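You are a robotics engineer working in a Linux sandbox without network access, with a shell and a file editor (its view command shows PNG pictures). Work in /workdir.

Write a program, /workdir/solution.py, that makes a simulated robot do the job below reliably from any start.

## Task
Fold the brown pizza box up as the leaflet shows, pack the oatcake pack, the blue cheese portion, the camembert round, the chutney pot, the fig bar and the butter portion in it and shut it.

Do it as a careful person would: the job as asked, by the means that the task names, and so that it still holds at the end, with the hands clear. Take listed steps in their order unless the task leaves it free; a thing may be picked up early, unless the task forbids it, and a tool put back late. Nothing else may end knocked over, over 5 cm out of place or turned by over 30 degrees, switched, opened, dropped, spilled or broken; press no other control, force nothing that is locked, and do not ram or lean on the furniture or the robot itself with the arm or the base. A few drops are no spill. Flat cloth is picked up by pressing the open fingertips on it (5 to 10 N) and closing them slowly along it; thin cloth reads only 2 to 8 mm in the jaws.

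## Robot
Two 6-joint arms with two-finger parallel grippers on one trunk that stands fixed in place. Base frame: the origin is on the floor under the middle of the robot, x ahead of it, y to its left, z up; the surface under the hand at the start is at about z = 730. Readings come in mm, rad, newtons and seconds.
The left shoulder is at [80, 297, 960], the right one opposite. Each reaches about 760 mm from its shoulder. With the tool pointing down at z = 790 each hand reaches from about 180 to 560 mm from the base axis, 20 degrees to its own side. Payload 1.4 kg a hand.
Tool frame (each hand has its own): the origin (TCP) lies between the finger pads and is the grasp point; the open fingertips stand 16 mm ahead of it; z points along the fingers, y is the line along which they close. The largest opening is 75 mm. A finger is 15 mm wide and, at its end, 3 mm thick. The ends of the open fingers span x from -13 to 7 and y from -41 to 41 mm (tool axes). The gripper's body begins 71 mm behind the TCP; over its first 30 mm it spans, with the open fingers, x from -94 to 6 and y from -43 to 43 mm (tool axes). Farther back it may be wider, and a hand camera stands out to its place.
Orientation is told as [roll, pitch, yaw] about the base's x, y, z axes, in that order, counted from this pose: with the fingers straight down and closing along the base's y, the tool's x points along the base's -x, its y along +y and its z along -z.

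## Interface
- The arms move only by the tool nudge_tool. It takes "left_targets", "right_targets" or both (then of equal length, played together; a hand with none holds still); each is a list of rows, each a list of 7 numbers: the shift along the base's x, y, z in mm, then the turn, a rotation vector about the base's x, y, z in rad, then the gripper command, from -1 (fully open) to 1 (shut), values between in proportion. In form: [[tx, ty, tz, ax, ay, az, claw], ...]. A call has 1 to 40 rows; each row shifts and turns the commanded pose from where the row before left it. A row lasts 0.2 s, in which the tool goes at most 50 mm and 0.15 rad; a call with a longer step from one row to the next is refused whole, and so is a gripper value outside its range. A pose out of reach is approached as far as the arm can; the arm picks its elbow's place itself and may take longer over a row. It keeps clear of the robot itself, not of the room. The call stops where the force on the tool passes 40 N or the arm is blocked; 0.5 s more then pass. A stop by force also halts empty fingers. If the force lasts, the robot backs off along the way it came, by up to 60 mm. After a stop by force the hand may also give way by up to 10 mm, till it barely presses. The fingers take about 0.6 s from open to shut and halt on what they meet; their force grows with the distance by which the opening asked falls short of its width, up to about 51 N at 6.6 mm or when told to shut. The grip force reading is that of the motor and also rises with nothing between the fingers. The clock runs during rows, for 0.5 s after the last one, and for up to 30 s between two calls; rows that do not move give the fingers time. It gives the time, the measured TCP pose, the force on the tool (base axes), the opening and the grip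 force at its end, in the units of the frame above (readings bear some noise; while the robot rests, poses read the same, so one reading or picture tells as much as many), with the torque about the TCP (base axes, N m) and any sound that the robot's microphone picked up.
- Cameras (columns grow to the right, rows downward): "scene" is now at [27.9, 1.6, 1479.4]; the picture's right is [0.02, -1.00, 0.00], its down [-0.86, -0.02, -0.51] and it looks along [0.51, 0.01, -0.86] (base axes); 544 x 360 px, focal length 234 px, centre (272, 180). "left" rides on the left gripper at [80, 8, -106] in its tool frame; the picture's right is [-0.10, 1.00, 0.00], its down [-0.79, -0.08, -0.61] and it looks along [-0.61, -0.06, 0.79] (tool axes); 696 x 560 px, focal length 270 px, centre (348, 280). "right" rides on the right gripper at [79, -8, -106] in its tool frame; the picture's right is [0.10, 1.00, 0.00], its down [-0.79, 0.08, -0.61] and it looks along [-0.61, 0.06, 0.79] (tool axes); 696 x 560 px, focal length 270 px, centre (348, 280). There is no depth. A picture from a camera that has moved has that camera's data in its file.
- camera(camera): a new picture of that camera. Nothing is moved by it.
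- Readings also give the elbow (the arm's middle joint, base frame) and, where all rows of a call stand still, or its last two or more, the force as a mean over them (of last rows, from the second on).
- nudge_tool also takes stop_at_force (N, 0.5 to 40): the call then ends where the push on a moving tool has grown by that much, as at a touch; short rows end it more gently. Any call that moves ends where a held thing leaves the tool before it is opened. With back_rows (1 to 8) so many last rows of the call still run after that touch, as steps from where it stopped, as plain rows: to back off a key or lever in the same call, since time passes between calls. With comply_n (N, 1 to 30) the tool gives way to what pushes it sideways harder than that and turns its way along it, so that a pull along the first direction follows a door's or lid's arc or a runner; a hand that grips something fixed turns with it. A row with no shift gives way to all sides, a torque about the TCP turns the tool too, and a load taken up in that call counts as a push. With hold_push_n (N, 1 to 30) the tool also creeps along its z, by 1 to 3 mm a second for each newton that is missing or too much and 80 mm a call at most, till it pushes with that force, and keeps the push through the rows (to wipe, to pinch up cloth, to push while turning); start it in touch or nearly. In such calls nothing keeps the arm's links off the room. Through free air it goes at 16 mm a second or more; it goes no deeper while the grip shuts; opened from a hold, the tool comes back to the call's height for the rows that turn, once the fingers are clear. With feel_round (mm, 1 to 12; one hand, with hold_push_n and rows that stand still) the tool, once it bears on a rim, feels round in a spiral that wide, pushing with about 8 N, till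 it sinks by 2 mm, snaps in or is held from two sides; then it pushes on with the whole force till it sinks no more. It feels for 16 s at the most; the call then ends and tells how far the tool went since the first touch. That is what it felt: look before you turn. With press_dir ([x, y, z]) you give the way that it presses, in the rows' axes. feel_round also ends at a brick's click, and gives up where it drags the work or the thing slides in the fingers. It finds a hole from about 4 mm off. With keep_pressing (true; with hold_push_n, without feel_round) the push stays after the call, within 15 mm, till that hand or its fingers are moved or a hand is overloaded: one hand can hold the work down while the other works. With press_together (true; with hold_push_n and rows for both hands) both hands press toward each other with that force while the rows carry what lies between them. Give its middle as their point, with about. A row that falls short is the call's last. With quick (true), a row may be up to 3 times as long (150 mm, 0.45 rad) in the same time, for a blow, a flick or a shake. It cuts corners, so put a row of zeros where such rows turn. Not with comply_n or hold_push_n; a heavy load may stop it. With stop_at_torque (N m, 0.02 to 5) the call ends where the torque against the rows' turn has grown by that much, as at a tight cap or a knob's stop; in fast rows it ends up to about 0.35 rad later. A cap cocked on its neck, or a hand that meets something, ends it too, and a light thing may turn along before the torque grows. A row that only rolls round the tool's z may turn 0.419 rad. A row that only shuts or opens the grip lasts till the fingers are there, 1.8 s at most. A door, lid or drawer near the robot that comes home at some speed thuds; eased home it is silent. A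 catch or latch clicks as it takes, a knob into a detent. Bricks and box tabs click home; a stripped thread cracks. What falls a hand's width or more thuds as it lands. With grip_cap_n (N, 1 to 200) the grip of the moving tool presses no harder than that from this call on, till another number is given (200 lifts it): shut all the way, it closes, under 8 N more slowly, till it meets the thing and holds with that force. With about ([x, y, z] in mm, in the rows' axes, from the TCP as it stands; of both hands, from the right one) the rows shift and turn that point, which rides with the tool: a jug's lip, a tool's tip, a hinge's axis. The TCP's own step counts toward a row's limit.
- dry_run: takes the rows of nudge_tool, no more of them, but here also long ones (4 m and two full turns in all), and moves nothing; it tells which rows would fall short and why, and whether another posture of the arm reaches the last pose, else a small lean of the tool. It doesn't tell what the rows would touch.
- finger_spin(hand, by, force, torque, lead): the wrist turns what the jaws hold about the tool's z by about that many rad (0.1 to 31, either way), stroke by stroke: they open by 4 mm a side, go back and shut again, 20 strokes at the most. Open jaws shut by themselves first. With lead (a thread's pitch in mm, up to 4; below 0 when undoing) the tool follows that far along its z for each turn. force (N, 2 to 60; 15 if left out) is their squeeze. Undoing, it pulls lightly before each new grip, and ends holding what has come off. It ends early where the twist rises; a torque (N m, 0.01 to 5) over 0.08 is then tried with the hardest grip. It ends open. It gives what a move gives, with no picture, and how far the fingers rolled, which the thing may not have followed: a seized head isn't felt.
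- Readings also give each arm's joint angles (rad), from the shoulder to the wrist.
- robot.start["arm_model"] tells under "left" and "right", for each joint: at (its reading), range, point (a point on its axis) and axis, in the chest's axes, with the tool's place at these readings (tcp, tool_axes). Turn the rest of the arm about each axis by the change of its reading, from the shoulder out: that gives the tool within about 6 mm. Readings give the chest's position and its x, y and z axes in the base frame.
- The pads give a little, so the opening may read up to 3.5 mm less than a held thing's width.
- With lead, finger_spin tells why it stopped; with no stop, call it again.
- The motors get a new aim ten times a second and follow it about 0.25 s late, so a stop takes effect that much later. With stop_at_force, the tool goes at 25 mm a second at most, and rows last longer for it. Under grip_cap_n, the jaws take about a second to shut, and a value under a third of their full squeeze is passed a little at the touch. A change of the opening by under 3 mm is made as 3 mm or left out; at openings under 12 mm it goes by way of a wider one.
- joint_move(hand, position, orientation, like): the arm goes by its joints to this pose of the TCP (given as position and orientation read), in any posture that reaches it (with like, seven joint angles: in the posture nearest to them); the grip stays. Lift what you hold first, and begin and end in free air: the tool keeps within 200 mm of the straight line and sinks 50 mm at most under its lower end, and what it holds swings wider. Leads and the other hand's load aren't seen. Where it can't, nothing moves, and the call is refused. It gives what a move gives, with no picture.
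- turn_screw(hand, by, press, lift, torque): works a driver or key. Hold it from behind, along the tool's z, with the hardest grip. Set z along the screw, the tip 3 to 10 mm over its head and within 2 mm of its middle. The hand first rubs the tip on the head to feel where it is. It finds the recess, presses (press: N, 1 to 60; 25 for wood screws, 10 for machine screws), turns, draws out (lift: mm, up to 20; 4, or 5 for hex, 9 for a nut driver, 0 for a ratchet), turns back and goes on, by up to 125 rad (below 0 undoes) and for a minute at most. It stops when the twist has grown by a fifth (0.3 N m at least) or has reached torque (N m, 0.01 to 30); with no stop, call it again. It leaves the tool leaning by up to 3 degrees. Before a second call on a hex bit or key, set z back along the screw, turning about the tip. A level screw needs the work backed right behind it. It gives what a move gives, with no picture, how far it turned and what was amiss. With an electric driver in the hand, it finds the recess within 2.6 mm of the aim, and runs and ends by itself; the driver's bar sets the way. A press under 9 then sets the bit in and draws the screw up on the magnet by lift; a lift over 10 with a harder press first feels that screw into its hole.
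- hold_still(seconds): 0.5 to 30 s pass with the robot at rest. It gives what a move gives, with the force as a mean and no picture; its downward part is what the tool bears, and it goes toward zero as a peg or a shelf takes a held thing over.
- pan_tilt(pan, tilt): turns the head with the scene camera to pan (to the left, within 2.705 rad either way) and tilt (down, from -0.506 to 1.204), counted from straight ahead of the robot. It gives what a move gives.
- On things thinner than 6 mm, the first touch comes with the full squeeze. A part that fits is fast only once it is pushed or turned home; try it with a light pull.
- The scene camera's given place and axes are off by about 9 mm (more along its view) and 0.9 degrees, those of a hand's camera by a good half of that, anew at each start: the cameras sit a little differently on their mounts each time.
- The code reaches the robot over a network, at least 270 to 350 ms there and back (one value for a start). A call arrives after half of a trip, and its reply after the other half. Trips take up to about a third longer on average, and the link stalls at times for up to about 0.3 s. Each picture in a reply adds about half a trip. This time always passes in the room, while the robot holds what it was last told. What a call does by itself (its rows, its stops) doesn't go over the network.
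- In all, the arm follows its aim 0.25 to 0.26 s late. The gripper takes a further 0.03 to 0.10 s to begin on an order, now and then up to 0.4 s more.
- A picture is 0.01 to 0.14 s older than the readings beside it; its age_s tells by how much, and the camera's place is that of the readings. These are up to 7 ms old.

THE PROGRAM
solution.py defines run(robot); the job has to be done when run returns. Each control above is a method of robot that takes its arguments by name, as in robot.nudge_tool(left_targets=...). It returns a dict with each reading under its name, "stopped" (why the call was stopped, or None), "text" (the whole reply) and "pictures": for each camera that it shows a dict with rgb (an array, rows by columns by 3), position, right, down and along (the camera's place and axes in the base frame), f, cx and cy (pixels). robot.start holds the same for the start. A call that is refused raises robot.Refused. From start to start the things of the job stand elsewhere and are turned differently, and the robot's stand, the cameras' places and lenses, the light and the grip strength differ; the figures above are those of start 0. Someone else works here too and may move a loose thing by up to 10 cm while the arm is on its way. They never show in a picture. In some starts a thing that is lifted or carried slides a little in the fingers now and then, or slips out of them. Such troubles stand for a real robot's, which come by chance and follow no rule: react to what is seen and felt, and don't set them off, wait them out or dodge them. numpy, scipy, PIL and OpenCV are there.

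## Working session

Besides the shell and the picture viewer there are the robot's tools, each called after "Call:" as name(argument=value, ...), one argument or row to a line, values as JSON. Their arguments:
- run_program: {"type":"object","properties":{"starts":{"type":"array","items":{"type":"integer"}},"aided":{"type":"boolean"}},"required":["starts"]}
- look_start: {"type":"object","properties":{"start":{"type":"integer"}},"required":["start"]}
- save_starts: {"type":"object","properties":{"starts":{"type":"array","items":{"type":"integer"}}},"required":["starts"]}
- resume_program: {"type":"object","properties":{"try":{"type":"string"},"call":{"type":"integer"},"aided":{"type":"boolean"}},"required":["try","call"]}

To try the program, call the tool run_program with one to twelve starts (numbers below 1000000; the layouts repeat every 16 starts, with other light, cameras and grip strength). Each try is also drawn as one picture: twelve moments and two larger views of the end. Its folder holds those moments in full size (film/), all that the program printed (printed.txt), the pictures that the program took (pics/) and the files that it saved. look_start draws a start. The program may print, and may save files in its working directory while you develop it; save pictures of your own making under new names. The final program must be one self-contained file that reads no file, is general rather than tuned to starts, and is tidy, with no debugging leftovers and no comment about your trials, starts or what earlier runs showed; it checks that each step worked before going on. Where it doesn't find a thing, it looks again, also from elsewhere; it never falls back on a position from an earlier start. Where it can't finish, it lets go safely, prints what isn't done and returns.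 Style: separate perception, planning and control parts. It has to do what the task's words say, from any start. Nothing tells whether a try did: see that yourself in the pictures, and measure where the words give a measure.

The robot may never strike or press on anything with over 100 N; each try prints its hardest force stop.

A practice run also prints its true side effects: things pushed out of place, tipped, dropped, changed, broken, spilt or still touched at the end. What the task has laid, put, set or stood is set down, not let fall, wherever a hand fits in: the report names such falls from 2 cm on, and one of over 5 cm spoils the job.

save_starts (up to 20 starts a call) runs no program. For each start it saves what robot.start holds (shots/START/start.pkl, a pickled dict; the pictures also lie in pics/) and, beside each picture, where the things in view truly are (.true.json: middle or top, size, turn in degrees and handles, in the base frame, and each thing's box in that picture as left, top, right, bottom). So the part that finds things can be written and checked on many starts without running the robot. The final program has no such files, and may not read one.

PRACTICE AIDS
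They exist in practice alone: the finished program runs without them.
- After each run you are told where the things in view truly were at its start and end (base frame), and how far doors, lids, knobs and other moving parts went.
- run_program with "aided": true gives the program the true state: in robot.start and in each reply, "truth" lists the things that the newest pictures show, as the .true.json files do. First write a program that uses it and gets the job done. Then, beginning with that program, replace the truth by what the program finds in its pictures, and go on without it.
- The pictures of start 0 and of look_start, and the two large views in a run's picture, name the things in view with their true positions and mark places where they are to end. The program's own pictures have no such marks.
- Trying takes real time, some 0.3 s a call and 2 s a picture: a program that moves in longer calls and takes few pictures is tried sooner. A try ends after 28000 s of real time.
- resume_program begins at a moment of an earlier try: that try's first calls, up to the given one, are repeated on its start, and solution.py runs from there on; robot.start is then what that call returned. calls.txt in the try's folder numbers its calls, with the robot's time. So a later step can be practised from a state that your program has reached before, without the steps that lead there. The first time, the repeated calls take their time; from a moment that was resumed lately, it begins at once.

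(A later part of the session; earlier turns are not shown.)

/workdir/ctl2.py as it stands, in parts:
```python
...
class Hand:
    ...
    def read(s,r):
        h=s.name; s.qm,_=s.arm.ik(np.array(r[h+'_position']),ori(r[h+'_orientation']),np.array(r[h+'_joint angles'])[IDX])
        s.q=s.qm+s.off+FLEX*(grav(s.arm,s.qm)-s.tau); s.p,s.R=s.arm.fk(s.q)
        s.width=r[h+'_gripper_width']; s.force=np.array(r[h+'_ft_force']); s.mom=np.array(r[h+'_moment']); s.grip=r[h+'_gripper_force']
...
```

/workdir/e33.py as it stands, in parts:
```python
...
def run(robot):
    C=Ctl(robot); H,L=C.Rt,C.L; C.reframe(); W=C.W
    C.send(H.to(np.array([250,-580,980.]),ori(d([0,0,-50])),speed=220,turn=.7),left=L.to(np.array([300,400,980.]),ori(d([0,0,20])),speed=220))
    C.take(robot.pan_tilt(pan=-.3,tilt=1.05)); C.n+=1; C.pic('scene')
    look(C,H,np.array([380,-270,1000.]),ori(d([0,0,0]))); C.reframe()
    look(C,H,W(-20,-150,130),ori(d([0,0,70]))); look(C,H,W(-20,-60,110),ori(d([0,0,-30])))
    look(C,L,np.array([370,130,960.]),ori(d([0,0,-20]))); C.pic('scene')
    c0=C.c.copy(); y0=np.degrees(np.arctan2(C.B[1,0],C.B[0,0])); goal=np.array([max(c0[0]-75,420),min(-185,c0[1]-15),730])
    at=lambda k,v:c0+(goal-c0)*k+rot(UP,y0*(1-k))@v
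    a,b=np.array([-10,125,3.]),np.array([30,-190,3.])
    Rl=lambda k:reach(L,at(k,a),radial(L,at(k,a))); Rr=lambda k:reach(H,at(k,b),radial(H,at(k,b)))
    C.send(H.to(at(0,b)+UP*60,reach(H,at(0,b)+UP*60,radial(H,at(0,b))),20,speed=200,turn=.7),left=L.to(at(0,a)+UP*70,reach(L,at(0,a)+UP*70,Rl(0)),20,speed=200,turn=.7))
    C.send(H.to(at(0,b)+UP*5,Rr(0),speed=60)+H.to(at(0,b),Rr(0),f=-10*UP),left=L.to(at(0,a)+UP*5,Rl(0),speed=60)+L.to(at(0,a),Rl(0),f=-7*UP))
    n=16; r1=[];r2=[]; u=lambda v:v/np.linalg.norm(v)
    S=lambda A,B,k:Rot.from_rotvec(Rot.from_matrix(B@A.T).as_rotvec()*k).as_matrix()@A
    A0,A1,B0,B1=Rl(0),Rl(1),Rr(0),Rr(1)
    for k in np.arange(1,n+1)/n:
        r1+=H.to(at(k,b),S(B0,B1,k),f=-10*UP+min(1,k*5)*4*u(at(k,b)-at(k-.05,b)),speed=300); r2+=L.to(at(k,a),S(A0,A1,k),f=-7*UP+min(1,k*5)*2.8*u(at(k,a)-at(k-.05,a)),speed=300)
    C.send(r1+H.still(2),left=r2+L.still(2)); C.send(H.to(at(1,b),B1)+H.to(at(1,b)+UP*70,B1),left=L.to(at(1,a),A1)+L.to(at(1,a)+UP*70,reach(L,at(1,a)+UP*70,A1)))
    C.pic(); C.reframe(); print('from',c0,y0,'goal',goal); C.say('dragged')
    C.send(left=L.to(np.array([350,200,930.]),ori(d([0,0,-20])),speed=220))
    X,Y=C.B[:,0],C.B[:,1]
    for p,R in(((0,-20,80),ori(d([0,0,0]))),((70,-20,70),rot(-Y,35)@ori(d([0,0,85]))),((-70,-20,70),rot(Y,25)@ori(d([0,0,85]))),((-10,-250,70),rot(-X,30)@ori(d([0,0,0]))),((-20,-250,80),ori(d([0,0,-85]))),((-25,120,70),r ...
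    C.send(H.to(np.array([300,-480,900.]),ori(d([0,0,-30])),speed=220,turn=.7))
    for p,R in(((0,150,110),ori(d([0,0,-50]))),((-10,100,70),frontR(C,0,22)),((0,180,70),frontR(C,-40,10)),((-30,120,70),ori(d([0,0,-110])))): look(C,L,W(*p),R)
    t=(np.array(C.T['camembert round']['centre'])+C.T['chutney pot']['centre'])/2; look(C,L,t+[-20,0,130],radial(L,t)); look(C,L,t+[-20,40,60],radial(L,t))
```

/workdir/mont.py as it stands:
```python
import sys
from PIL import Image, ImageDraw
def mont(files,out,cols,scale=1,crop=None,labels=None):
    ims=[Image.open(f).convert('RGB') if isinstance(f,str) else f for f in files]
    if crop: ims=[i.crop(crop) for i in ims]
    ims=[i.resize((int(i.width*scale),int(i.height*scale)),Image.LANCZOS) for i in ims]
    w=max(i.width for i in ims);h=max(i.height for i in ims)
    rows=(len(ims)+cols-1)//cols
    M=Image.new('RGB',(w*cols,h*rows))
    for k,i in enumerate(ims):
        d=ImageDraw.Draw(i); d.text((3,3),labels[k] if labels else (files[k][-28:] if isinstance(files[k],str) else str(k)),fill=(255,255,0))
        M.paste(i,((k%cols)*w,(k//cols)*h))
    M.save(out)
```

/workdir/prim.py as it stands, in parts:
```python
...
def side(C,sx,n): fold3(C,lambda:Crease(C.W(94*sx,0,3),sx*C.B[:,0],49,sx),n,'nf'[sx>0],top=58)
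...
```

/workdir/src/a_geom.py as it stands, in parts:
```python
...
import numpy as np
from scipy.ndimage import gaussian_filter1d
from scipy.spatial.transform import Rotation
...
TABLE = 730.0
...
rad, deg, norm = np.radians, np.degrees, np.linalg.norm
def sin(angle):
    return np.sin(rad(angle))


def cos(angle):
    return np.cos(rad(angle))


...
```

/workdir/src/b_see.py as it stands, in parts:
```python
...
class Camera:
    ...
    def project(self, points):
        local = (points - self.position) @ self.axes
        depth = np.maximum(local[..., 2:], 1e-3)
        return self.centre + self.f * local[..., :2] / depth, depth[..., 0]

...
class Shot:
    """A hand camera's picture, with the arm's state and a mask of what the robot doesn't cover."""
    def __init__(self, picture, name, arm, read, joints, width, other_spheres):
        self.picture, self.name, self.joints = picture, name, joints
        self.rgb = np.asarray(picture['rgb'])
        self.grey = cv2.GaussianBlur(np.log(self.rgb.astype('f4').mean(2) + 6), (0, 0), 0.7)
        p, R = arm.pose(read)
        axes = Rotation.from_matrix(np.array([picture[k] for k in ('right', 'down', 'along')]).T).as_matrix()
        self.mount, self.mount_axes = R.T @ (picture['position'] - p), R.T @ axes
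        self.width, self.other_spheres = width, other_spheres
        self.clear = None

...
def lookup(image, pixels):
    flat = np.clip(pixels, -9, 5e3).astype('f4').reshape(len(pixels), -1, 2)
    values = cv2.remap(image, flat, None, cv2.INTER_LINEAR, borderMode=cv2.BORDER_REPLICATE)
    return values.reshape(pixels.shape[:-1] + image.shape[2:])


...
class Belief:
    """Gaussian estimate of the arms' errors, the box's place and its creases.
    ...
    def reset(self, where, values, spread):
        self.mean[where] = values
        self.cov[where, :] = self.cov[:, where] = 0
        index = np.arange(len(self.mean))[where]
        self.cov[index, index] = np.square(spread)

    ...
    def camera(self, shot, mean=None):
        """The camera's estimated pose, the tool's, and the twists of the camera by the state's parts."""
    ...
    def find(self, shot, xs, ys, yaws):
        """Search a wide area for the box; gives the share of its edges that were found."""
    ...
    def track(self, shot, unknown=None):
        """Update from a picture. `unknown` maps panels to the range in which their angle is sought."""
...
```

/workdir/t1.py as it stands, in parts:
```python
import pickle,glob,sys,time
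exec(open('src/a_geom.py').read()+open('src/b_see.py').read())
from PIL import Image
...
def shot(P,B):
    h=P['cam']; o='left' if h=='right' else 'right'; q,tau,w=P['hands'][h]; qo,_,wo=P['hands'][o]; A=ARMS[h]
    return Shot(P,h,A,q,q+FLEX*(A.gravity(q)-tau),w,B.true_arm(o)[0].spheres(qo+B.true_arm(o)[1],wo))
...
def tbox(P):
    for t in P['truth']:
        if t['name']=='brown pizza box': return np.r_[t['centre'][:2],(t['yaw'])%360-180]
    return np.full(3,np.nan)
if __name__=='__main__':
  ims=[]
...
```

View /workdir/v/m.png

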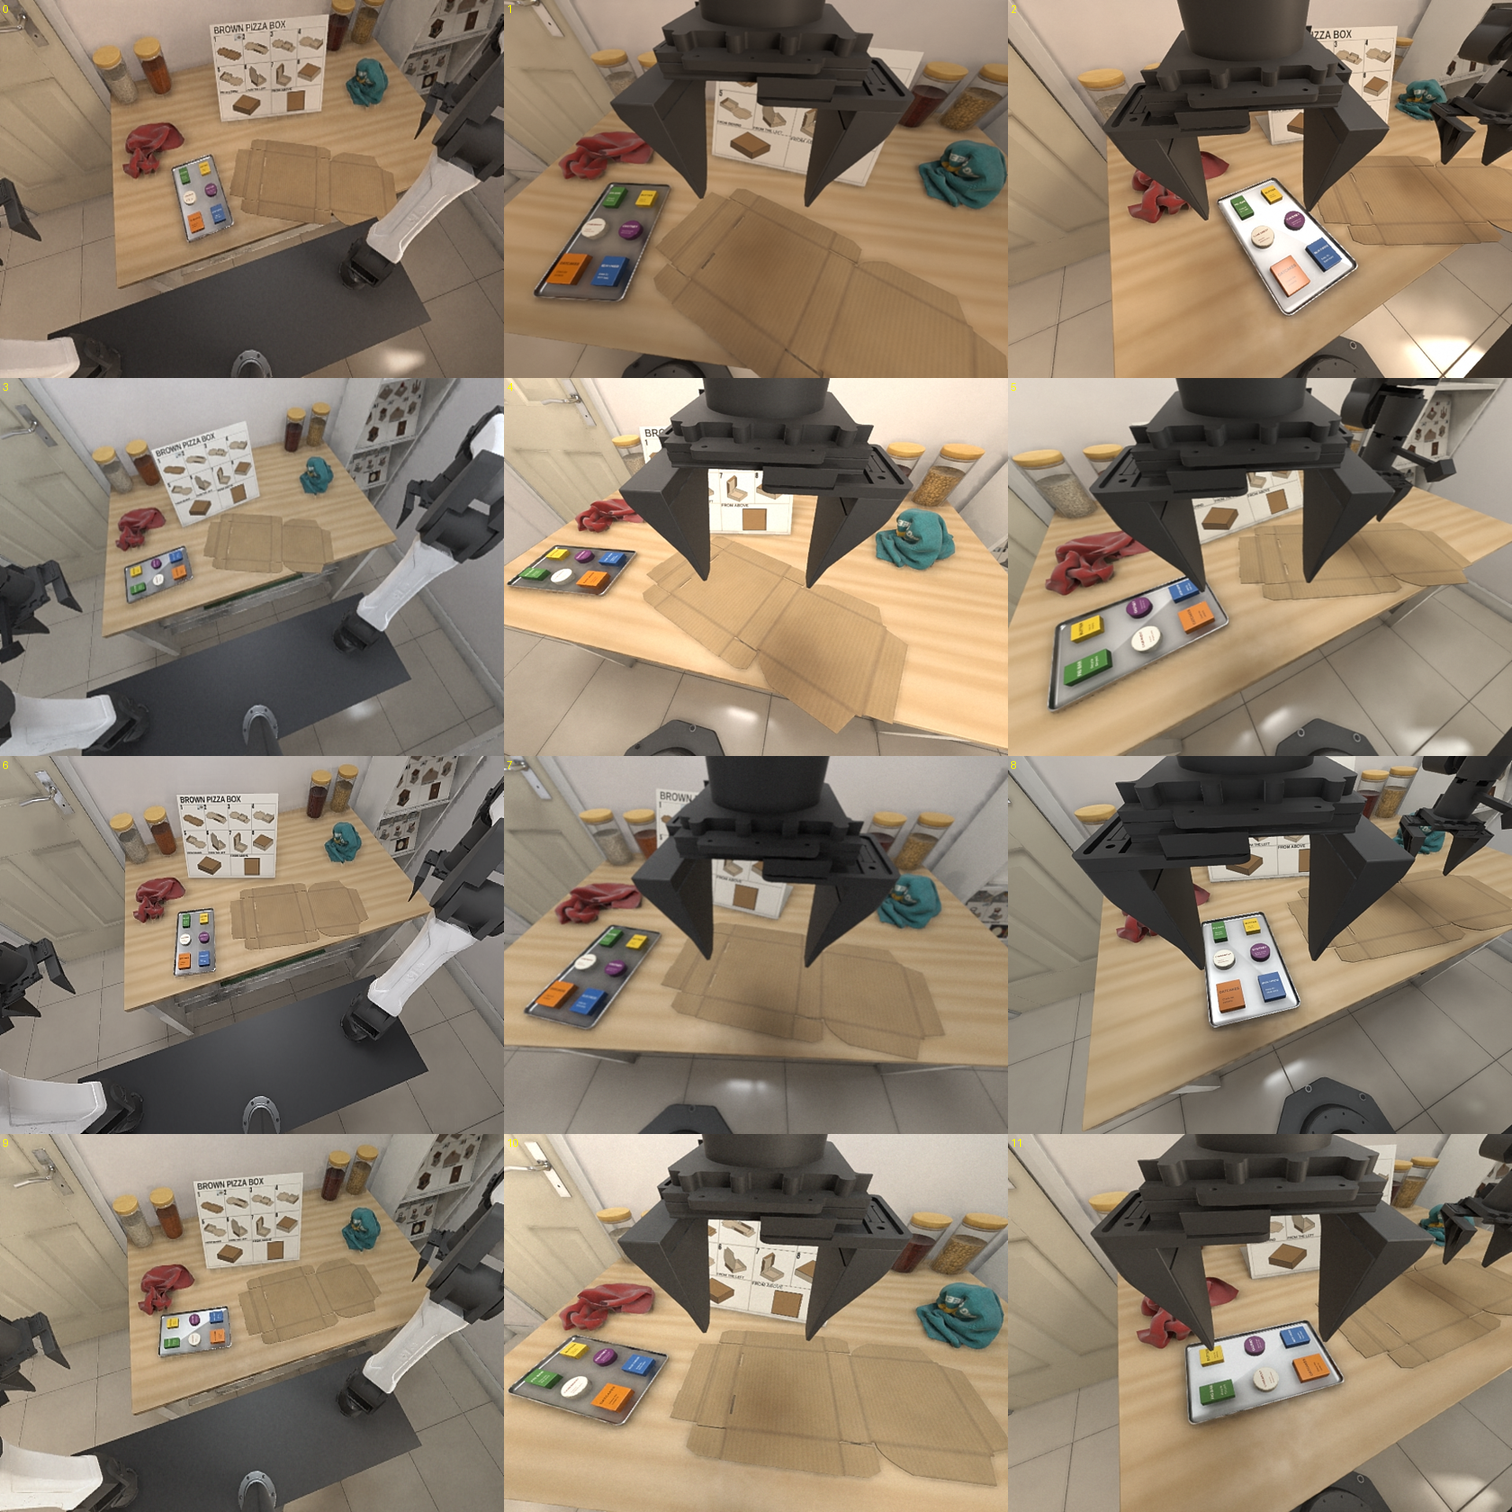

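```bash
cd /workdir; python3 - <<'E'
import pickle,glob
from mont import *
ims=[]
for r in sorted(glob.glob('runs/051*')):
    L=pickle.load(open(r+'/log.pkl','rb'))
    for i in (17,): ims.append(Image.fromarray(L[i]['rgb']).rotate(180).crop((100,200,600,560)))
mont(ims,'v/m.png',4,.85)
E
for r in 037_start3 046_start3 051_start17 051_start31; do echo $r; ls -l --time-style=full-iso runs/$r | awk '{print $7,$9}' | head -12; ls -l --time-style=full-iso runs/$r/pics | awk '{print $7,$9}' | sed -n '2p;$p'; done; head -5 runs/051_start17/calls.txt; grep -h EXTRA runs/0[345]*/printed.txt | cut -d' ' -f3- | cut -c1-110 | sed 's/[0-9.]\+/N/g' | sort | uniq -c | sort -rn | head; grep -h STOP runs/0[345]*/printed.txt | cut -c1-150 | sed 's/[0-9.]\+/N/g' | sort | uniq -c | sort -rn | head
```

```text
037_start3
 
00:00:00.000000000 calls.txt
21:18:39.269342277 film
00:00:00.000000000 film.png
21:18:22.345341563 log.pkl
21:18:22.352889565 moves.pkl
21:18:19.531949537 pics
21:18:19.541341445 printed.txt
21:10:45.866167640 solution.py
21:18:22.329341563 states.pkl
00:00:00.000000000 000_left.json
00:00:00.000000000 109_right.png
046_start3
 
00:00:00.000000000 calls.txt
22:48:37.089569948 film
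00:00:00.000000000 film.png
22:47:44.065567712 log.pkl
22:47:44.070987111 moves.pkl
22:47:44.040933290 pics
22:47:44.049567711 printed.txt
22:44:45.038879558 solution.py
22:47:44.053567711 states.pkl
00:00:00.000000000 152_right.json
00:00:00.000000000 188_right.png
051_start17
 
00:00:00.000000000 calls.txt
00:00:07.133750895 film
00:00:00.000000000 film.png
23:59:53.741750330 log.pkl
23:59:53.746322284 moves.pkl
23:59:53.700274621 pics
23:58:23.053746505 printed.txt
23:57:12.233383221 solution.py
23:59:53.732105804 states.pkl
00:00:00.000000000 000_left.json
00:00:00.000000000 055_left.png
051_start31
 
00:00:00.000000000 calls.txt
00:00:01.381750653 film
00:00:00.000000000 film.png
23:59:48.193750096 log.pkl
23:59:48.200940538 moves.pkl
23:59:48.162374160 pics
23:58:21.665746447 printed.txt
23:57:09.750813486 solution.py
23:59:48.184875997 states.pkl
00:00:00.000000000 000_left.json
00:00:00.000000000 054_left.png
1 3.0 s nudge_tool
2 4.4 s pan_tilt
3 4.9 s camera
4 8.0 s nudge_tool
5 8.5 s camera
      3 the right forearm leant on something, up to N N 
      3   if k not in ('stopped','text','time_s','chest position','chest axes','head pan, tilt','truth','pictures') an
      2 right hand out of reach, approached as far as the arm can row N (row N: the arm would meet the robot's body;
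      2 left hand out of reach, approached as far as the arm can row N (row N: the arm would meet the robot's body; 
      2   print('EXTRA',sNn,k,str(v)[:N]); bad(k)
      1 left hand out of reach, approached as far as the arm can row N (row N: the arm is stretched; short by N mm 
      1 heard click, click
     10 STOP stopped in row N (right hand): the arm was blocked (hand on something outside); the commanded pose is now the measured one
      3 STOP stopped in row N (right hand): the force on the tool passed its limit at N N (the readings are from after the stop); the commanded pose is now t
      3 STOP stopped in row N (left hand): the arm was blocked (hand on something outside); the commanded pose is now the measured one
      1 STOP stopped in row N (right hand): the arm was blocked; the commanded pos
      1 STOP stopped in row N (right hand): the arm was blocked (hand on something
      1 STOP stopped in row N (left hand): the force on the tool passed its limit at N N (the readings are from after the stop); the commanded pose is now t
```

View /workdir/v/m.png

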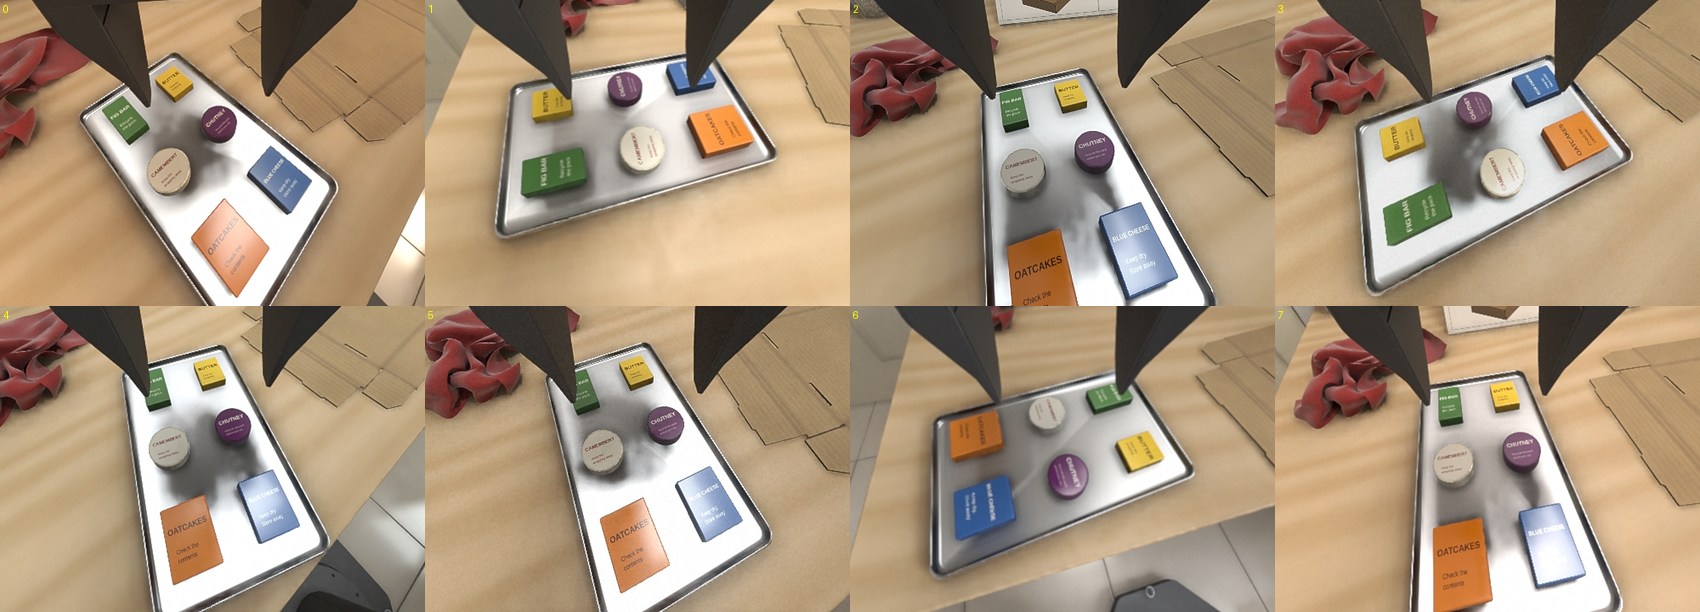

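```bash
cd /workdir
cat > t6.py <<'E'
exec(open('t1.py').read().split("if __name__")[0])
D=[]
for r in sorted(glob.glob('runs/051*')):
    L=pickle.load(open(r+'/log.pkl','rb')); B=Belief(ARMS); T={}; S=[]
    for i,P in enumerate(L):
        for t in P['truth']: T[t['name']]=t
        if P['cam']=='scene': continue
        s=shot(P,B)
        if i==1: f=B.find(s,np.arange(330,640,8.),np.arange(-400,0,8.),np.arange(-45,30,3.))
        elif i==6: B.reset(B.PLACE,tbox(L[7])+[8,-8,2],(15,15,4)); f=B.track(s)
        else: f=B.track(s)
        S.append((i,s,B.mean.copy(),dict(T)))
    D.append((r,S))
pickle.dump([(r,[(i,s.__dict__,m,T) for i,s,m,T in S]) for r,S in D],open('/tmp/d51.pkl','wb'))
FN=['oatcake pack','blue cheese portion','camembert round','chutney pot','fig bar','butter portion','brown pizza box']
out={n:[] for n in FN}
for r,S in D:
    for i,s,m,T in S:
        cam=B.camera(s,m)[0]; hsv=cv2.cvtColor(s.rgb.astype('f4')/255,cv2.COLOR_RGB2HSV)
        for n in FN:
            if n not in T: continue
            c=np.array(T[n]['centre'],float)+[0,0,9*(n!=FN[-1])]; pts=c+np.array([[10*np.cos(a),10*np.sin(a),0] for a in range(12)]); uv,dp=cam.project(pts)
            if (dp>30).all() and lookup(s.clear,uv).min()>.5 and i in(1,4,13,17,18): out[n].append(np.median(lookup(hsv,uv),0))
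for n,v in out.items(): print(n,len(v),np.percentile(np.array(v)*[1,100,100],[0,5,50,95,100],axis=0).T.round().tolist())
E
python3 t6.py
```

```text
oatcake pack 28 [[20.0, 21.0, 27.0, 30.0, 33.0], [13.0, 28.0, 70.0, 81.0, 92.0], [61.0, 63.0, 80.0, 98.0, 99.0]]
blue cheese portion 27 [[26.0, 214.0, 216.0, 219.0, 225.0], [7.0, 14.0, 50.0, 61.0, 69.0], [43.0, 49.0, 62.0, 96.0, 98.0]]
camembert round 32 [[26.0, 29.0, 40.0, 49.0, 51.0], [6.0, 7.0, 12.0, 26.0, 41.0], [52.0, 59.0, 80.0, 100.0, 100.0]]
chutney pot 26 [[31.0, 210.0, 316.0, 328.0, 333.0], [15.0, 20.0, 30.0, 47.0, 51.0], [35.0, 39.0, 46.0, 58.0, 61.0]]
fig bar 22 [[92.0, 93.0, 100.0, 107.0, 109.0], [26.0, 30.0, 41.0, 49.0, 50.0], [36.0, 37.0, 48.0, 58.0, 59.0]]
butter portion 25 [[42.0, 43.0, 46.0, 49.0, 85.0], [33.0, 56.0, 69.0, 77.0, 78.0], [63.0, 67.0, 85.0, 97.0, 99.0]]
brown pizza box 23 [[30.0, 31.0, 35.0, 36.0, 37.0], [35.0, 36.0, 40.0, 46.0, 51.0], [46.0, 50.0, 65.0, 78.0, 89.0]]
```

```bash
cd /workdir; cat > src/c_food.py <<'E'


def table_edge(views):
    """The x of the table's front edge, from (shot, camera) pairs: the longest straight break along y."""
    xs, ys = np.arange(190, 420, 2.0), np.arange(-620, 200, 5.0)
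    grid = np.stack([*np.meshgrid(xs, ys, indexing='ij'), np.full((len(xs), len(ys)), TABLE)], -1)
    votes, counts = 0, 0
    for shot, camera in views:
        pixels, depth = camera.project(grid)
        colours = gaussian_filter1d(lookup(shot.colours, pixels), 2, axis=1)
        seen = (lookup(shot.clear, pixels) > 0.5) & (depth > 50)
        wood = np.median(colours[-25:][seen[-25:]], 0) if seen[-25:].any() else 0
        strange = np.minimum(norm(colours - wood, axis=2), 1.0)
        rise = np.roll(strange, 2, 0) - np.roll(strange, -2, 0)
        plain = 1 - uniform_filter1d(strange, 15, axis=0, origin=-7)
        seen &= np.roll(seen, 2, 0) & np.roll(seen, -2, 0)
        votes += (np.clip(rise / 0.15, 0, 1) * plain * seen).sum(1)
        counts += seen.sum(1)
    share = (votes / (counts + 30))[2:-2]
    return xs[2:-2][share.argmax()] if share.max() > 0.2 else xs[0]


class Food:
    """A food as a prism of one colour. Its place is x, y and the heading of its long side."""

    def __init__(self, name, length, width, height, hue, hue_spread, saturation):
        self.name, self.length, self.width, self.height = name, length, width, height
        self.hue, self.hue_spread, self.saturation = hue, hue_spread, saturation
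        self.round = length == width
        self.place, self.floor = None, TABLE + 4
        if self.round:
            angles = np.arange(24) * 15
            self.normals = np.c_[cos(angles), sin(angles)]
            self.outline = self.normals * width / 2
        else:
            sides = [(1, 0), (0, 1), (-1, 0), (0, -1)]
            self.normals = np.repeat(sides, 6, 0)
            along = np.tile(np.linspace(-0.85, 0.85, 6), 4)[:, None]
            self.outline = (self.normals + along * self.normals[:, ::-1]) * [length / 2, width / 2]

    @staticmethod
    def spread(places, vectors):
        c, s = cos(places[:, 2:]), sin(places[:, 2:])
        return np.stack([c * vectors[:, 0] - s * vectors[:, 1], s * vectors[:, 0] + c * vectors[:, 1]], -1)

    def colour_map(self, shot):
        hue, saturation, value = cv2.split(shot.hsv)
        low, high = self.saturation
        fits = np.exp(-(((hue - self.hue + 180) % 360 - 180) / self.hue_spread) ** 4)
        fits *= np.clip((saturation - low) / 0.08 + 1, 0, 1) * np.clip((high - saturation) / 0.08 + 1, 0, 1)
        return (fits * np.clip(value / (0.15 if low else 0.25) - 0.8, 0, 1)).astype('f4')

    def fit(self, shot, camera, places, colour, gap):
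        """How well the silhouette (judged `gap` mm to either side) and the colour fit at each place."""
        normals, outline = self.spread(places, self.normals), places[:, None, :2] + self.spread(places, self.outline)
        facing = ((camera.position[:2] - outline) * normals).sum(2) > 0
        heights = (self.floor + self.height * ~facing)[..., None]
        inner, outer, beyond = (camera.project(np.concatenate([outline + k * gap * normals, heights], 2))[0] for k in (-1, 1, 3))
        top = np.concatenate([outline - 5 * normals, np.full_like(heights, self.floor + self.height)], 2)
        top, (a, b, c) = camera.project(top)[0], (lookup(shot.colours, p) for p in (inner, outer, beyond))
        contrast = np.maximum(norm(a - b, axis=2) - 0.5 * norm(b - c, axis=2), 0)
        contrast *= 1 - 0.5 * lookup(colour, outer) * (self.saturation[0] > 0)
        seen = lookup(shot.clear, inner) > 0.5
        edges = (contrast / (contrast + 0.1) * seen).sum(1) / np.maximum(seen.sum(1), 20)
        return edges * (lookup(colour, top) * seen).sum(1) / np.maximum(seen.sum(1), 1)

    def seek(self, shot, camera, spots):
        """Look for the food around the given spots; gives its best place and the quality of the fit."""
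        colour = self.colour_map(shot)
        pixels = camera.project(np.c_[spots, np.full(len(spots), self.floor + self.height)])[0]
        spots = spots[lookup(cv2.blur(colour * shot.clear, (9, 9)), pixels)[:, 0] > 0.3]
        if not len(spots):
            return None, 0.0
        places = np.array([(*spot, yaw) for spot in spots for yaw in ([0] if self.round else range(0, 180, 20))])
        scores = np.concatenate([self.fit(shot, camera, part, colour, 4) for part in np.array_split(places, len(places) // 20000 + 1)])
        steps, results = np.array(list(np.ndindex(5, 5, 5))) - 2.0, []
        for _ in range(5):
            place = places[scores.argmax()]
            scores = np.where((abs(places - place) < (15, 15, 30)).all(1), 0, scores)
            for size, gap in ((2, 3), (1, 2), (0.5, 1.5)):
                trials = place + steps * size * [1, 1, 0 if self.round else 2.5]
                fits = self.fit(shot, camera, trials, colour, gap)
                place = np.average(trials, 0, np.exp(60 * (fits - fits.max())))
            results.append((place, fits.max()))
        return max(results, key=lambda r: r[1])


def foods():
    return [Food('oatcake pack', 54, 44, 18, 24, 9, (0.25, 1)), Food('blue cheese portion', 52, 40, 17, 218, 25, (0.15, 1)),
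            Food('camembert round', 44, 44, 18, 40, 60, (0, 0.28)), Food('chutney pot', 42, 42, 18, 312, 35, (0.15, 1)),
            Food('fig bar', 55, 30, 17, 105, 30, (0.2, 1)), Food('butter portion', 42, 34, 16, 47, 9, (0.45, 1))]


def spots_around(centre, reach, step=5.0):
    offsets = np.arange(-reach, reach + 1, step)
    return np.array([(centre[0] + x, centre[1] + y) for x in offsets for y in offsets])
E
python3 - <<'E'
s=open('/workdir/src/a_geom.py').read()
s=s.replace("from scipy.ndimage import gaussian_filter1d","from scipy.ndimage import gaussian_filter1d, uniform_filter1d")
open('/workdir/src/a_geom.py','w').write(s)
s=open('/workdir/src/b_see.py').read()
s=s.replace("""        self.rgb = np.asarray(picture['rgb'])
        self.grey = cv2.GaussianBlur(np.log(self.rgb.astype('f4').mean(2) + 6), (0, 0), 0.7)
""","""        self.rgb = np.asarray(picture['rgb'])
        smooth = cv2.GaussianBlur(self.rgb.astype('f4'), (0, 0), 0.8)
        self.grey = cv2.GaussianBlur(np.log(self.rgb.astype('f4').mean(2) + 6), (0, 0), 0.7)
        self.hsv = cv2.cvtColor(smooth / 255, cv2.COLOR_RGB2HSV)
        self.colours = np.log(smooth + 12)
        self.colours -= 0.6 * self.colours.mean(2, keepdims=True)
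""")
open('/workdir/src/b_see.py','w').write(s)
s=open('/workdir/t1.py').read()
s=s.replace("open('src/b_see.py').read())","open('src/b_see.py').read()+open('src/c_food.py').read())")
open('/workdir/t1.py','w').write(s)
E
python3 t6.py >/dev/null
cat > t7.py <<'E'
exec(open('t1.py').read().split("if __name__")[0])
D=pickle.load(open('/tmp/d51.pkl','rb')); B=Belief(ARMS)
def mk(d): s=Shot.__new__(Shot); s.__dict__=d; return s
for r,S in D:
    S={i:(mk(d),m,T) for i,d,m,T in S}; m=S[4][1]; T=S[18][2]
    V=lambda I:[(S[i][0],B.camera(S[i][0],m)[0]) for i in I]
    print(r,'edge',table_edge(V([1])),table_edge(V([2])),table_edge(V([4])),table_edge(V([1,2,3,4])))
    for i in(1,4,17,18):
        s,mm,_=S[i]; cam=B.camera(s,m if i<5 else mm)[0]; out=[]; t=time.time()
        for F in foods():
            tr=T[F.name]; p,q=F.seek(s,cam,spots_around((450,150) if i<18 else tr['centre'],220 if i<18 else 100))
            vis=lookup(s.clear,cam.project(np.array([tr['centre']],float))[0])[0,0]>.5
            if p is None: out.append('none'+'!'*int(vis)); continue
            e=p-[*tr['centre'][:2],tr['yaw']+90]; e[2]=0 if F.round else (e[2]+90)%180-90
            out.append(f"{q:.2f}{'' if vis else 'h'}({e[0]:.0f},{e[1]:.0f},{e[2]:.0f})")
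        print(' ',i,' '.join(out),f'{time.time()-t:.1f}s')
E
python3 t7.py
```

```text
runs/051_start17 edge 244.0 216.0 244.0 244.0Traceback (most recent call last):
  File "/workdir/t7.py", line 11, in <module>
    tr=T[F.name]; p,q=F.seek(s,cam,spots_around((450,150) if i<18 else tr['centre'],220 if i<18 else 100))
                      ~~~~~~^^^^^^^^^^^^^^^^^^^^^^^^^^^^^^^^^^^^^^^^^^^^^^^^^^^^^^^^^^^^^^^^^^^^^^^^^^^^^^
  File "<string>", line 630, in seek
IndexError: too many indices for array: array is 1-dimensional, but 2 were indexed
```

```bash
cd /workdir; sed -i 's/(9, 9)), pixels)\[:, 0\] > 0.3/(9, 9)), pixels) > 0.3/' src/c_food.py; sed -i 's/\[0\])\[0,0\]>.5/[0])[0]>.5/' t7.py; python3 t7.py
```

```text
runs/051_start17 edge 244.0 216.0 244.0 244.0
  1 0.66(1,-0,-0) 0.71(-0,-1,-1) 0.47(1,-0,0) 0.60(-0,-1,0) 0.56(1,-2,-1) 0.64(1,-1,-1) 0.7s
  4 0.75(-2,-1,0) 0.76(-3,0,0) 0.59(-2,-1,0) 0.69(-3,-0,0) 0.72(-4,-1,0) 0.67(-4,-1,0) 0.6s
  17 0.79(-2,-2,-0) 0.82(-2,-2,0) 0.69(-2,-2,0) 0.64(-3,-1,0) 0.70(-3,-2,-0) 0.71(-3,-2,0) 0.5s
  18 0.84(-1,-1,0) 0.83(-1,-3,0) 0.60(-1,-2,0) 0.48(-2,0,0) 0.07h(-29,-3,-4) 0.73(-2,-2,0) 0.3s
runs/051_start18 edge 340.0 338.0 340.0 340.0
  1 0.33(-9,-16,88) 0.42(0,2,-1) 0.46(0,4,0) 0.48(-0,2,0) 0.50(-1,4,0) 0.43(-0,4,3) 0.6s
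  4 0.68(-5,1,0) 0.49(-4,2,-0) 0.52(-7,0,0) 0.66(-5,1,0) 0.72(-7,-1,0) 0.77(-7,1,0) 0.4s
  17 0.79(4,-5,-1) 0.22h(3,6,87) 0.39(30,109,0) 0.74(4,-5,0) 0.71(4,-4,0) 0.65(5,-4,-0) 0.3s
  18 0.68(-5,-1,-1) 0.48h(-5,-2,-1) 0.58(-6,-0,0) 0.52(-6,-1,0) 0.76(-5,-2,0) 0.51(-7,-2,4) 0.3s
runs/051_start22 edge 342.0 344.0 340.0 342.0
  1 0.61(2,1,0) 0.62(1,0,-1) 0.44(1,-1,0) 0.53(1,-0,0) 0.46(1,-5,-3) 0.60(3,-1,-2) 0.4s
  4 0.82(-2,1,-0) 0.79(-2,1,0) 0.57(-1,1,0) 0.76(-2,1,0) 0.65(1,1,1) 0.70(-0,0,0) 0.4s
  17 0.64(-2,-2,-1) 0.77(-3,-1,1) 0.50(-5,-2,0) 0.78(-3,-1,0) 0.75(-2,-2,-0) 0.79(-3,-2,0) 0.3s
  18 0.70(-2,-0,-0) 0.85(-3,0,0) 0.41(5,-3,0) 0.03h(-1,19,0) 0.80(-2,-0,0) 0.81(-1,-1,1) 0.3s
runs/051_start25 edge 240.0 242.0 240.0 240.0
  1 0.52(-6,-4,1) 0.62(-6,-4,0) 0.47(-7,-6,0) 0.60(-8,-4,0) 0.62(-9,-5,1) 0.64(-9,-6,-0) 0.4s
  4 0.74(-7,-3,1) 0.66(-7,-2,1) 0.41(-8,-2,0) 0.71(-9,-1,0) 0.77(-10,-2,1) 0.66h(-9,-2,-2) 0.4s
  17 0.77(-2,-2,-0) 0.66(-3,-2,0) 0.57(-3,-3,0) 0.65(-4,-1,0) 0.82(-3,-3,0) 0.82(-3,-3,-0) 0.4s
  18 0.60(-1,-1,-1) 0.01h(15,25,19) 0.60(-0,-0,0) 0.66(-3,-0,0) 0.80(-1,-3,0) 0.15h(-22,2,-10) 0.3s
runs/051_start26 edge 190.0 240.0 244.0 242.0
  1 0.36h(2,-19,89) 0.76(3,-3,-0) 0.45(4,-6,0) 0.67(2,-4,0) 0.68(3,-7,-1) 0.75(3,-5,-1) 0.5s
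  4 0.69(4,-2,-1) 0.74(3,-1,-1) 0.60(4,-4,0) 0.74(2,-3,0) 0.70(1,-5,-1) 0.53(1,-5,-0) 0.3s
  17 0.86(-4,-3,0) 0.76(-3,-2,1) 0.55(-3,-2,0) 0.64(-5,-1,0) 0.55h(-2,-3,1) 0.78(-3,-2,0) 0.4s
  18 0.66(-4,-1,-1) 0.83(-3,-0,1) 0.25(1,-7,0) 0.41h(-5,3,0) 0.80(-4,-2,1) 0.77(-3,-2,0) 0.3s
runs/051_start27 edge 244.0 190.0 238.0 238.0
  1 0.32h(177,61,2) 0.75(-3,1,-1) 0.46(-2,0,0) 0.63(-2,1,0) 0.61(-2,1,-0) 0.67(-2,1,-1) 0.6s
  4 0.84(-5,-2,-0) 0.70(-5,-1,0) 0.55(-5,-1,0) 0.70(-5,-1,0) 0.57(-5,-1,1) 0.74(-6,-0,-1) 0.4s
  17 0.76(-3,-2,-0) 0.63(-3,-2,-1) 0.48(1,-2,0) 0.75(-3,-3,0) 0.55h(-3,-3,-1) 0.79(-3,-2,-0) 0.4s
  18 0.21(-23,0,-0) 0.82(-3,1,-0) 0.47(-4,-2,0) 0.04h(-20,-12,0) 0.82(-3,-2,-0) 0.79(-3,-2,1) 0.3s
runs/051_start28 edge 340.0 344.0 340.0 342.0
  1 0.38(-5,-13,-5) none 0.54(-6,0,0) 0.45(-6,-1,0) 0.44(-5,-1,1) 0.63(-4,-1,-0) 0.3s
  4 0.65(-8,1,1) 0.70(-9,-1,1) 0.47(-7,0,0) 0.61(-8,0,0) 0.59h(-7,2,1) 0.73(-6,0,0) 0.4s
  17 0.72(-4,-1,-1) 0.75(-4,-2,-0) 0.47(2,-3,0) 0.67(-4,-1,0) 0.59(-4,-1,1) 0.79(-4,-1,-0) 0.4s
  18 0.38h(-31,-2,-2) 0.78(-4,-1,-0) 0.44(-4,0,0) 0.72(-4,1,0) 0.12h(-14,-10,-11) 0.78(-3,1,-0) 0.3s
runs/051_start31 edge 342.0 342.0 342.0 342.0
  1 0.45(-3,-9,87) 0.63(-5,-1,1) 0.41(-5,0,0) 0.52(-5,-0,0) 0.49(-5,-0,-0) 0.50(-3,2,-2) 0.6s
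  4 0.77(-9,-1,1) 0.71(-8,-1,1) 0.55(-8,1,0) 0.53h(-7,0,0) 0.66(-7,1,1) none 0.7s
  17 0.86(-5,-2,0) 0.22(-3,-9,41) 0.37(16,-91,0) 0.71(-4,-1,0) 0.78(-2,-0,2) 0.75(-3,-0,1) 0.5s
  18 0.66(-4,-1,0) 0.83(-4,-0,0) 0.42(5,-3,0) 0.46h(-5,-0,0) 0.75(-3,-0,1) 0.48(-2,-1,3) 0.3s
```

```bash
cd /workdir; python3 - <<'E'
s=open('src/c_food.py').read()
old=s[s.index("        normals, outline = self.spread"):s.index("    def seek")]
new='''        normals, outline = self.spread(places, self.normals), places[:, None, :2] + self.spread(places, self.outline)
        facing = ((camera.position[:2] - outline) * normals).sum(2) > 0

        def pixels(outward, height):
            return camera.project(np.concatenate([outline + outward * normals, np.full_like(outline[..., :1], height)], 2))[0]

        total, count, top = 0, 0, self.floor + self.height
        for height, weight in ((top, 1 - 0.4 * facing), (self.floor, 0.6 * facing)):
            inner, outer, beyond = (pixels(k * gap, height) for k in (-1, 1, 3))
            a, b, c = (lookup(shot.colours, p) for p in (inner, outer, beyond))
            contrast = np.maximum(norm(a - b, axis=2) - 0.4 * norm(b - c, axis=2), 0)
            weight = weight * (lookup(shot.clear, inner) > 0.5)
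            total, count = total + (contrast / (contrast + 0.08) * weight).sum(1), count + weight.sum(1)
        inside = pixels(-5, top)
        seen = lookup(shot.clear, inside) > 0.5
        coloured = (lookup(colour, inside) * seen).sum(1) / np.maximum(seen.sum(1), 1)
        return total / np.maximum(count, 22) * np.minimum(1.4 * coloured, 0.7 + 0.3 * coloured)

'''
s=s.replace(old,new).replace("24, 9, (0.25, 1)","24, 10, (0.25, 1)").replace("218, 25, (0.15, 1)","218, 30, (0.12, 1)")
open('src/c_food.py','w').write(s)
E
python3 t7.py | grep -v edge | awk '{print $1,$2,$3,$4,$5,$6,$7}' | grep -v '^1 '
```

```text
4 0.80(-2,-1,1) 0.81(-3,0,0) 0.62(-2,-1,0) 0.72(-3,-0,0) 0.74(-4,-0,-1) 0.73(-4,-1,1)
17 0.85(-2,-2,0) 0.84(-2,-2,0) 0.72(-3,-2,0) 0.71(-3,-2,0) 0.76(-3,-2,0) 0.78(-4,-2,1)
18 0.86(-1,-1,-0) 0.84(-1,-2,0) 0.70(-2,-2,0) 0.53(-2,0,0) 0.09h(-30,-0,-21) 0.79(-3,-1,1)
4 0.78(-6,1,-0) 0.53(-2,8,-88) 0.66(-7,0,0) 0.68(-7,0,0) 0.76(-7,-1,0) 0.78(-8,0,-0)
17 0.83(4,-5,-1) 0.37h(3,6,-88) 0.53(4,-4,0) 0.77(4,-5,0) 0.76(4,-4,0) 0.55(-2,-5,-1)
18 0.82(-5,-1,-1) 0.39h(-15,-3,2) 0.65(-6,-0,0) 0.59(-6,-1,0) 0.78(-5,-2,0) 0.57(-5,-2,-5)
4 0.84(-2,1,0) 0.82(-2,2,-0) 0.61(-2,1,0) 0.76(-2,1,0) 0.62(-1,0,0) 0.75(-1,0,-0)
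17 0.61(-2,-2,-1) 0.83(-4,-1,1) 0.60(-4,-2,0) 0.79(-4,-1,0) 0.76(-3,-2,-1) 0.82(-3,-2,-0)
18 0.82(-2,-1,-1) 0.88(-3,0,-0) 0.50(-3,-1,0) 0.02h(-1,20,0) 0.84(-3,0,-0) 0.83(-2,-1,0)
4 0.79(-8,-3,1) 0.70(-7,1,-0) 0.51(-8,-2,0) 0.72(-9,-1,0) 0.79(-10,-2,1) 0.70h(-10,-2,-0)
17 0.84(-3,-2,0) 0.69(-3,-2,1) 0.63(-3,-3,0) 0.70(-4,-2,0) 0.85(-4,-3,-0) 0.83(-3,-3,1)
18 0.80(-1,-1,-0) 0.03h(10,31,-20) 0.68(-1,-1,0) 0.73(-3,-1,0) 0.79(-3,-2,-0) 0.26h(-21,1,-9)
4 0.79(3,-2,-1) 0.77(3,-2,-1) 0.62(4,-4,0) 0.73(2,-3,0) 0.76(2,-5,-1) 0.57(2,-4,-2)
17 0.88(-4,-3,0) 0.80(-3,-2,1) 0.63(-3,-2,0) 0.73(-4,-2,0) 0.59h(-4,-2,-1) 0.82(-3,-2,-0)
18 0.82(-4,-2,0) 0.86(-3,-1,1) 0.46(-3,-1,0) 0.24h(-11,9,0) 0.83(-4,-2,0) 0.81(-4,-1,1)
4 0.87(-5,-2,-0) 0.78(-6,-1,1) 0.59(-5,-0,0) 0.73(-5,-1,0) 0.52(-8,-1,2) 0.79(-6,-0,-0)
17 0.83(-3,-2,-1) 0.78(-3,-2,-0) 0.63(-3,-2,0) 0.76(-3,-3,0) 0.54h(-3,-2,-3) 0.81(-3,-2,-0)
18 0.32(80,58,-2) 0.86(-3,0,-0) 0.58(-4,-2,0) 0.04h(-20,-12,0) 0.81(-3,-1,-0) 0.82(-4,-2,0)
4 0.74(-10,0,1) 0.76(-10,-1,1) 0.63(-9,1,0) 0.69(-9,-0,0) 0.65h(-8,2,2) 0.75(-7,0,0)
17 0.79(-5,-2,0) 0.81(-5,-2,-0) 0.49(-7,-1,0) 0.72(-4,-1,0) 0.56(-6,2,-2) 0.82(-4,-1,0)
18 0.58h(-15,-2,8) 0.82(-5,-1,-1) 0.53(-5,0,0) 0.77(-4,1,0) 0.21h(-14,2,18) 0.82(-3,1,0)
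4 0.79(-10,-2,1) 0.75(-8,-1,1) 0.64(-9,0,0) 0.51h(-9,1,0) 0.63(-9,2,-0) none
17 0.89(-5,-2,0) 0.71(-5,-1,1) 0.40(88,-53,0) 0.76(-4,-1,0) 0.74(-3,-1,1) 0.80(-4,0,0)
18 0.81(-4,-1,0) 0.85(-4,-0,1) 0.44(-4,-2,0) 0.49h(-5,1,0) 0.80(-4,-0,0) 0.50(-3,0,2)
```

```bash
cd /workdir; ls runs/051_start17/pics | grep png | tr '\n' ' '; echo; cat runs/051_start17/calls.txt | tr '\n' ';' | cut -c1-900; echo; grep -h -A12 -m1 "time_s" runs/00[2-6]*/printed.txt | head -40; grep -h "out of reach\|leant" runs/0[345]*/printed.txt | grep -v print | head -4 | cut -c1-260; cat runs/050_start3/printed.txt | cut -c1-170 | head -30
```

```text
000_left.png 000_right.png 000_scene.png 003_scene.png 005_right.png 008_right.png 010_right.png 013_left.png 014_scene.png 021_right.png 025_right.png 028_right.png 030_right.png 033_right.png 035_right.png 038_right.png 042_left.png 044_left.png 047_left.png 050_left.png 052_left.png 055_left.png 
1 3.0 s nudge_tool;2 4.4 s pan_tilt;3 4.9 s camera;4 8.0 s nudge_tool;5 8.5 s camera;6 11.7 s nudge_tool;7 12.2 s camera;8 16.3 s nudge_tool;9 16.7 s camera;10 19.6 s nudge_tool;11 20.1 s camera;12 20.7 s camera;13 24.4 s nudge_tool;14 28.1 s nudge_tool;15 33.5 s nudge_tool;16 35.5 s nudge_tool;17 35.9 s camera;18 38.8 s nudge_tool;19 40.9 s nudge_tool;20 41.3 s camera;21 45.2 s nudge_tool;22 45.6 s camera;23 48.8 s nudge_tool;24 49.2 s camera;25 53.5 s nudge_tool;26 53.9 s camera;27 57.8 s nudge_tool;28 58.2 s camera;29 62.3 s nudge_tool;30 62.7 s camera;31 65.5 s nudge_tool;32 69.4 s nudge_tool;33 69.8 s camera;34 72.7 s nudge_tool;35 73.1 s camera;36 75.8 s nudge_tool;37 76.2 s camera;38 80.9 s nudge_tool;39 81.2 s camera;40 85.0 s nudge_tool;41 85.4 s camera;42 87.4 s nudge_tool;43 87.8 s camera;

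time_s: 2.4
left_position: [393.4, 248.2, 942.4]
left_orientation: [-0.01, 0.002, -0.004]
left_ft_force: [0.1, -0.2, -0.1]
left_moment: [0.01, -0.01, 0.02]
left_gripper_width: 74.9
left_gripper_force: 0.1
left_joint angles: [0.133, 0.426, 0.0, 1.456, 1.26, 1.56, 0.129]
left_elbow: [187.8, 283.1, 1200.0]
right_position: [443.9, -199.0, 950.2]
right_orientation: [0.0, -0.836, 0.0]
right_ft_force: [4.3, 2.6, 1.3]
right_moment: [0.04, 0.1, 0.0]
--
time_s: 81.4
left_position: [249.5, 502.6, 918.2]
left_orientation: [0.009, 0.002, 0.789]
left_ft_force: [-3.6, -3.8, -1.8]
left_moment: [-0.03, -0.06, 0.07]
left_gripper_width: 74.8
left_gripper_force: 0.1
left_joint angles: [-0.81, 0.216, 0.0, 1.831, 1.096, 1.58, -0.021]
left_elbow: [113.0, 356.1, 1218.0]
right_position: [250.0, -550.4, 920.5]
right_orientation: [0.007, 0.003, -0.782]
right_ft_force: [-2.0, 4.0, -1.5]
right_moment: [-0.07, 0.0, -0.04]
EXTRA 61 right hand out of reach, approached as far as the arm can row 10 (row 10: the arm would meet the robot's body; short by 4.0 mm and 0.017 rad)
EXTRA 34 right hand out of reach, approached as far as the arm can row 11 (row 11: the arm would meet the robot's body; short by 4.0 mm and 0.017 rad)
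EXTRA 64 left hand out of reach, approached as far as the arm can row 13 (row 13: the arm would meet the robot's body; short by 17.0 mm and 0.07 rad)
EXTRA 48 left hand out of reach, approached as far as the arm can row 1 (row 1: the arm is stretched; short by 22.0 mm and 0.052 rad)
311 up tip(-22 -116 97) e(-12 4 -1) r(1 1 1) f(30 46 -22) w0 g39 | innerwall=96 Fwall=90 walltop=84 nlidwing=86 lid=43 Bwall=55 nBear=87 fBear=87 [414 -125 -5 t1]
313 la20 tip(-21 -83 94) e(-11 4 -3) r(1 2 1) f(16 44 -32) w0 g39 | lid=45 Bwall=77 nBear=89 fBear=89 [414 -125 -5 t1]
315 la38 tip(-22 -74 84) e(-12 -1 -7) r(-0 2 0) f(12 47 -70) w0 g39 | lid=52 Bwall=81 [414 -125 -5 t1]
317 left ready tip(2 104 37) e(2 2 -5) r(0 0 1) f(3 -16 -5) w0 g41 | lid=50 [414 -123 -5 t0]
319 la52 tip(-25 -66 73) e(-15 -2 -10) r(-1 3 0) f(2 31 -73) w0 g39 | nlidwing=88 lidflap=84 lid=54 Bwall=90 [413 -123 -6 t0]
321 la64 tip(-24 -62 65) e(-14 -6 -11) r(-1 2 0) f(1 37 -97) w0 g38 | lid=69 [412 -123 -6 t0]
323 la74 tip(-23 -60 59) e(-13 -9 -9) r(-2 3 0) f(12 50 -134) w0 g39 | lid=77 [412 -123 -6 t0]
325 landed tip(-22 -59 59) e(-12 -12 -6) r(-2 3 -0) f(23 70 -197) w0 g40 |  [412 -123 -6 t0]
327 left ready tip(-1 116 54) e(-1 -0 -10) r(1 1 1) f(-15 19 17) w0 g41 |  [413 -122 -6 t0]
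329 tuck tip(7 95 64) e(7 2 2) r(-0 -1 1) f(3 -53 -17) w0 g41 |  [413 -122 -6 t0]
331 tuck tip(10 95 66) e(10 5 4) r(-0 -1 1) f(3 -98 -22) w0 g41 | lidflap=86 [413 -122 -6 t0]
333 tuck tip(1 79 63) e(1 -8 1) r(-1 -1 -1) f(-9 -58 15) w0 g41 | lidflap=146 lid=80 nFear=90 [412 -121 -5 t0]
335 in tip(-23 -57 50) e(-13 -11 -10) r(-2 3 0) f(10 25 -179) w0 g39 | nside=90 lid=92 fBear=90 [411 -122 -5 t0]
337 pressed tip(-22 -57 50) e(-12 -12 -4) r(-2 3 -1) f(23 44 -273) w0 g39 |  [411 -122 -5 t0]
341 off tip(-10 -49 145) e(0 -4 1) r(-0 -0 -0) f(-7 3 10) w0 g39 | lidflap=90 [416 -118 -5 t0]
344 end tip(-10 -48 147) e(0 -3 3) r(-0 -1 -0) f(-4 3 6) w0 g39 |  [416 -118 -5 t0]
```

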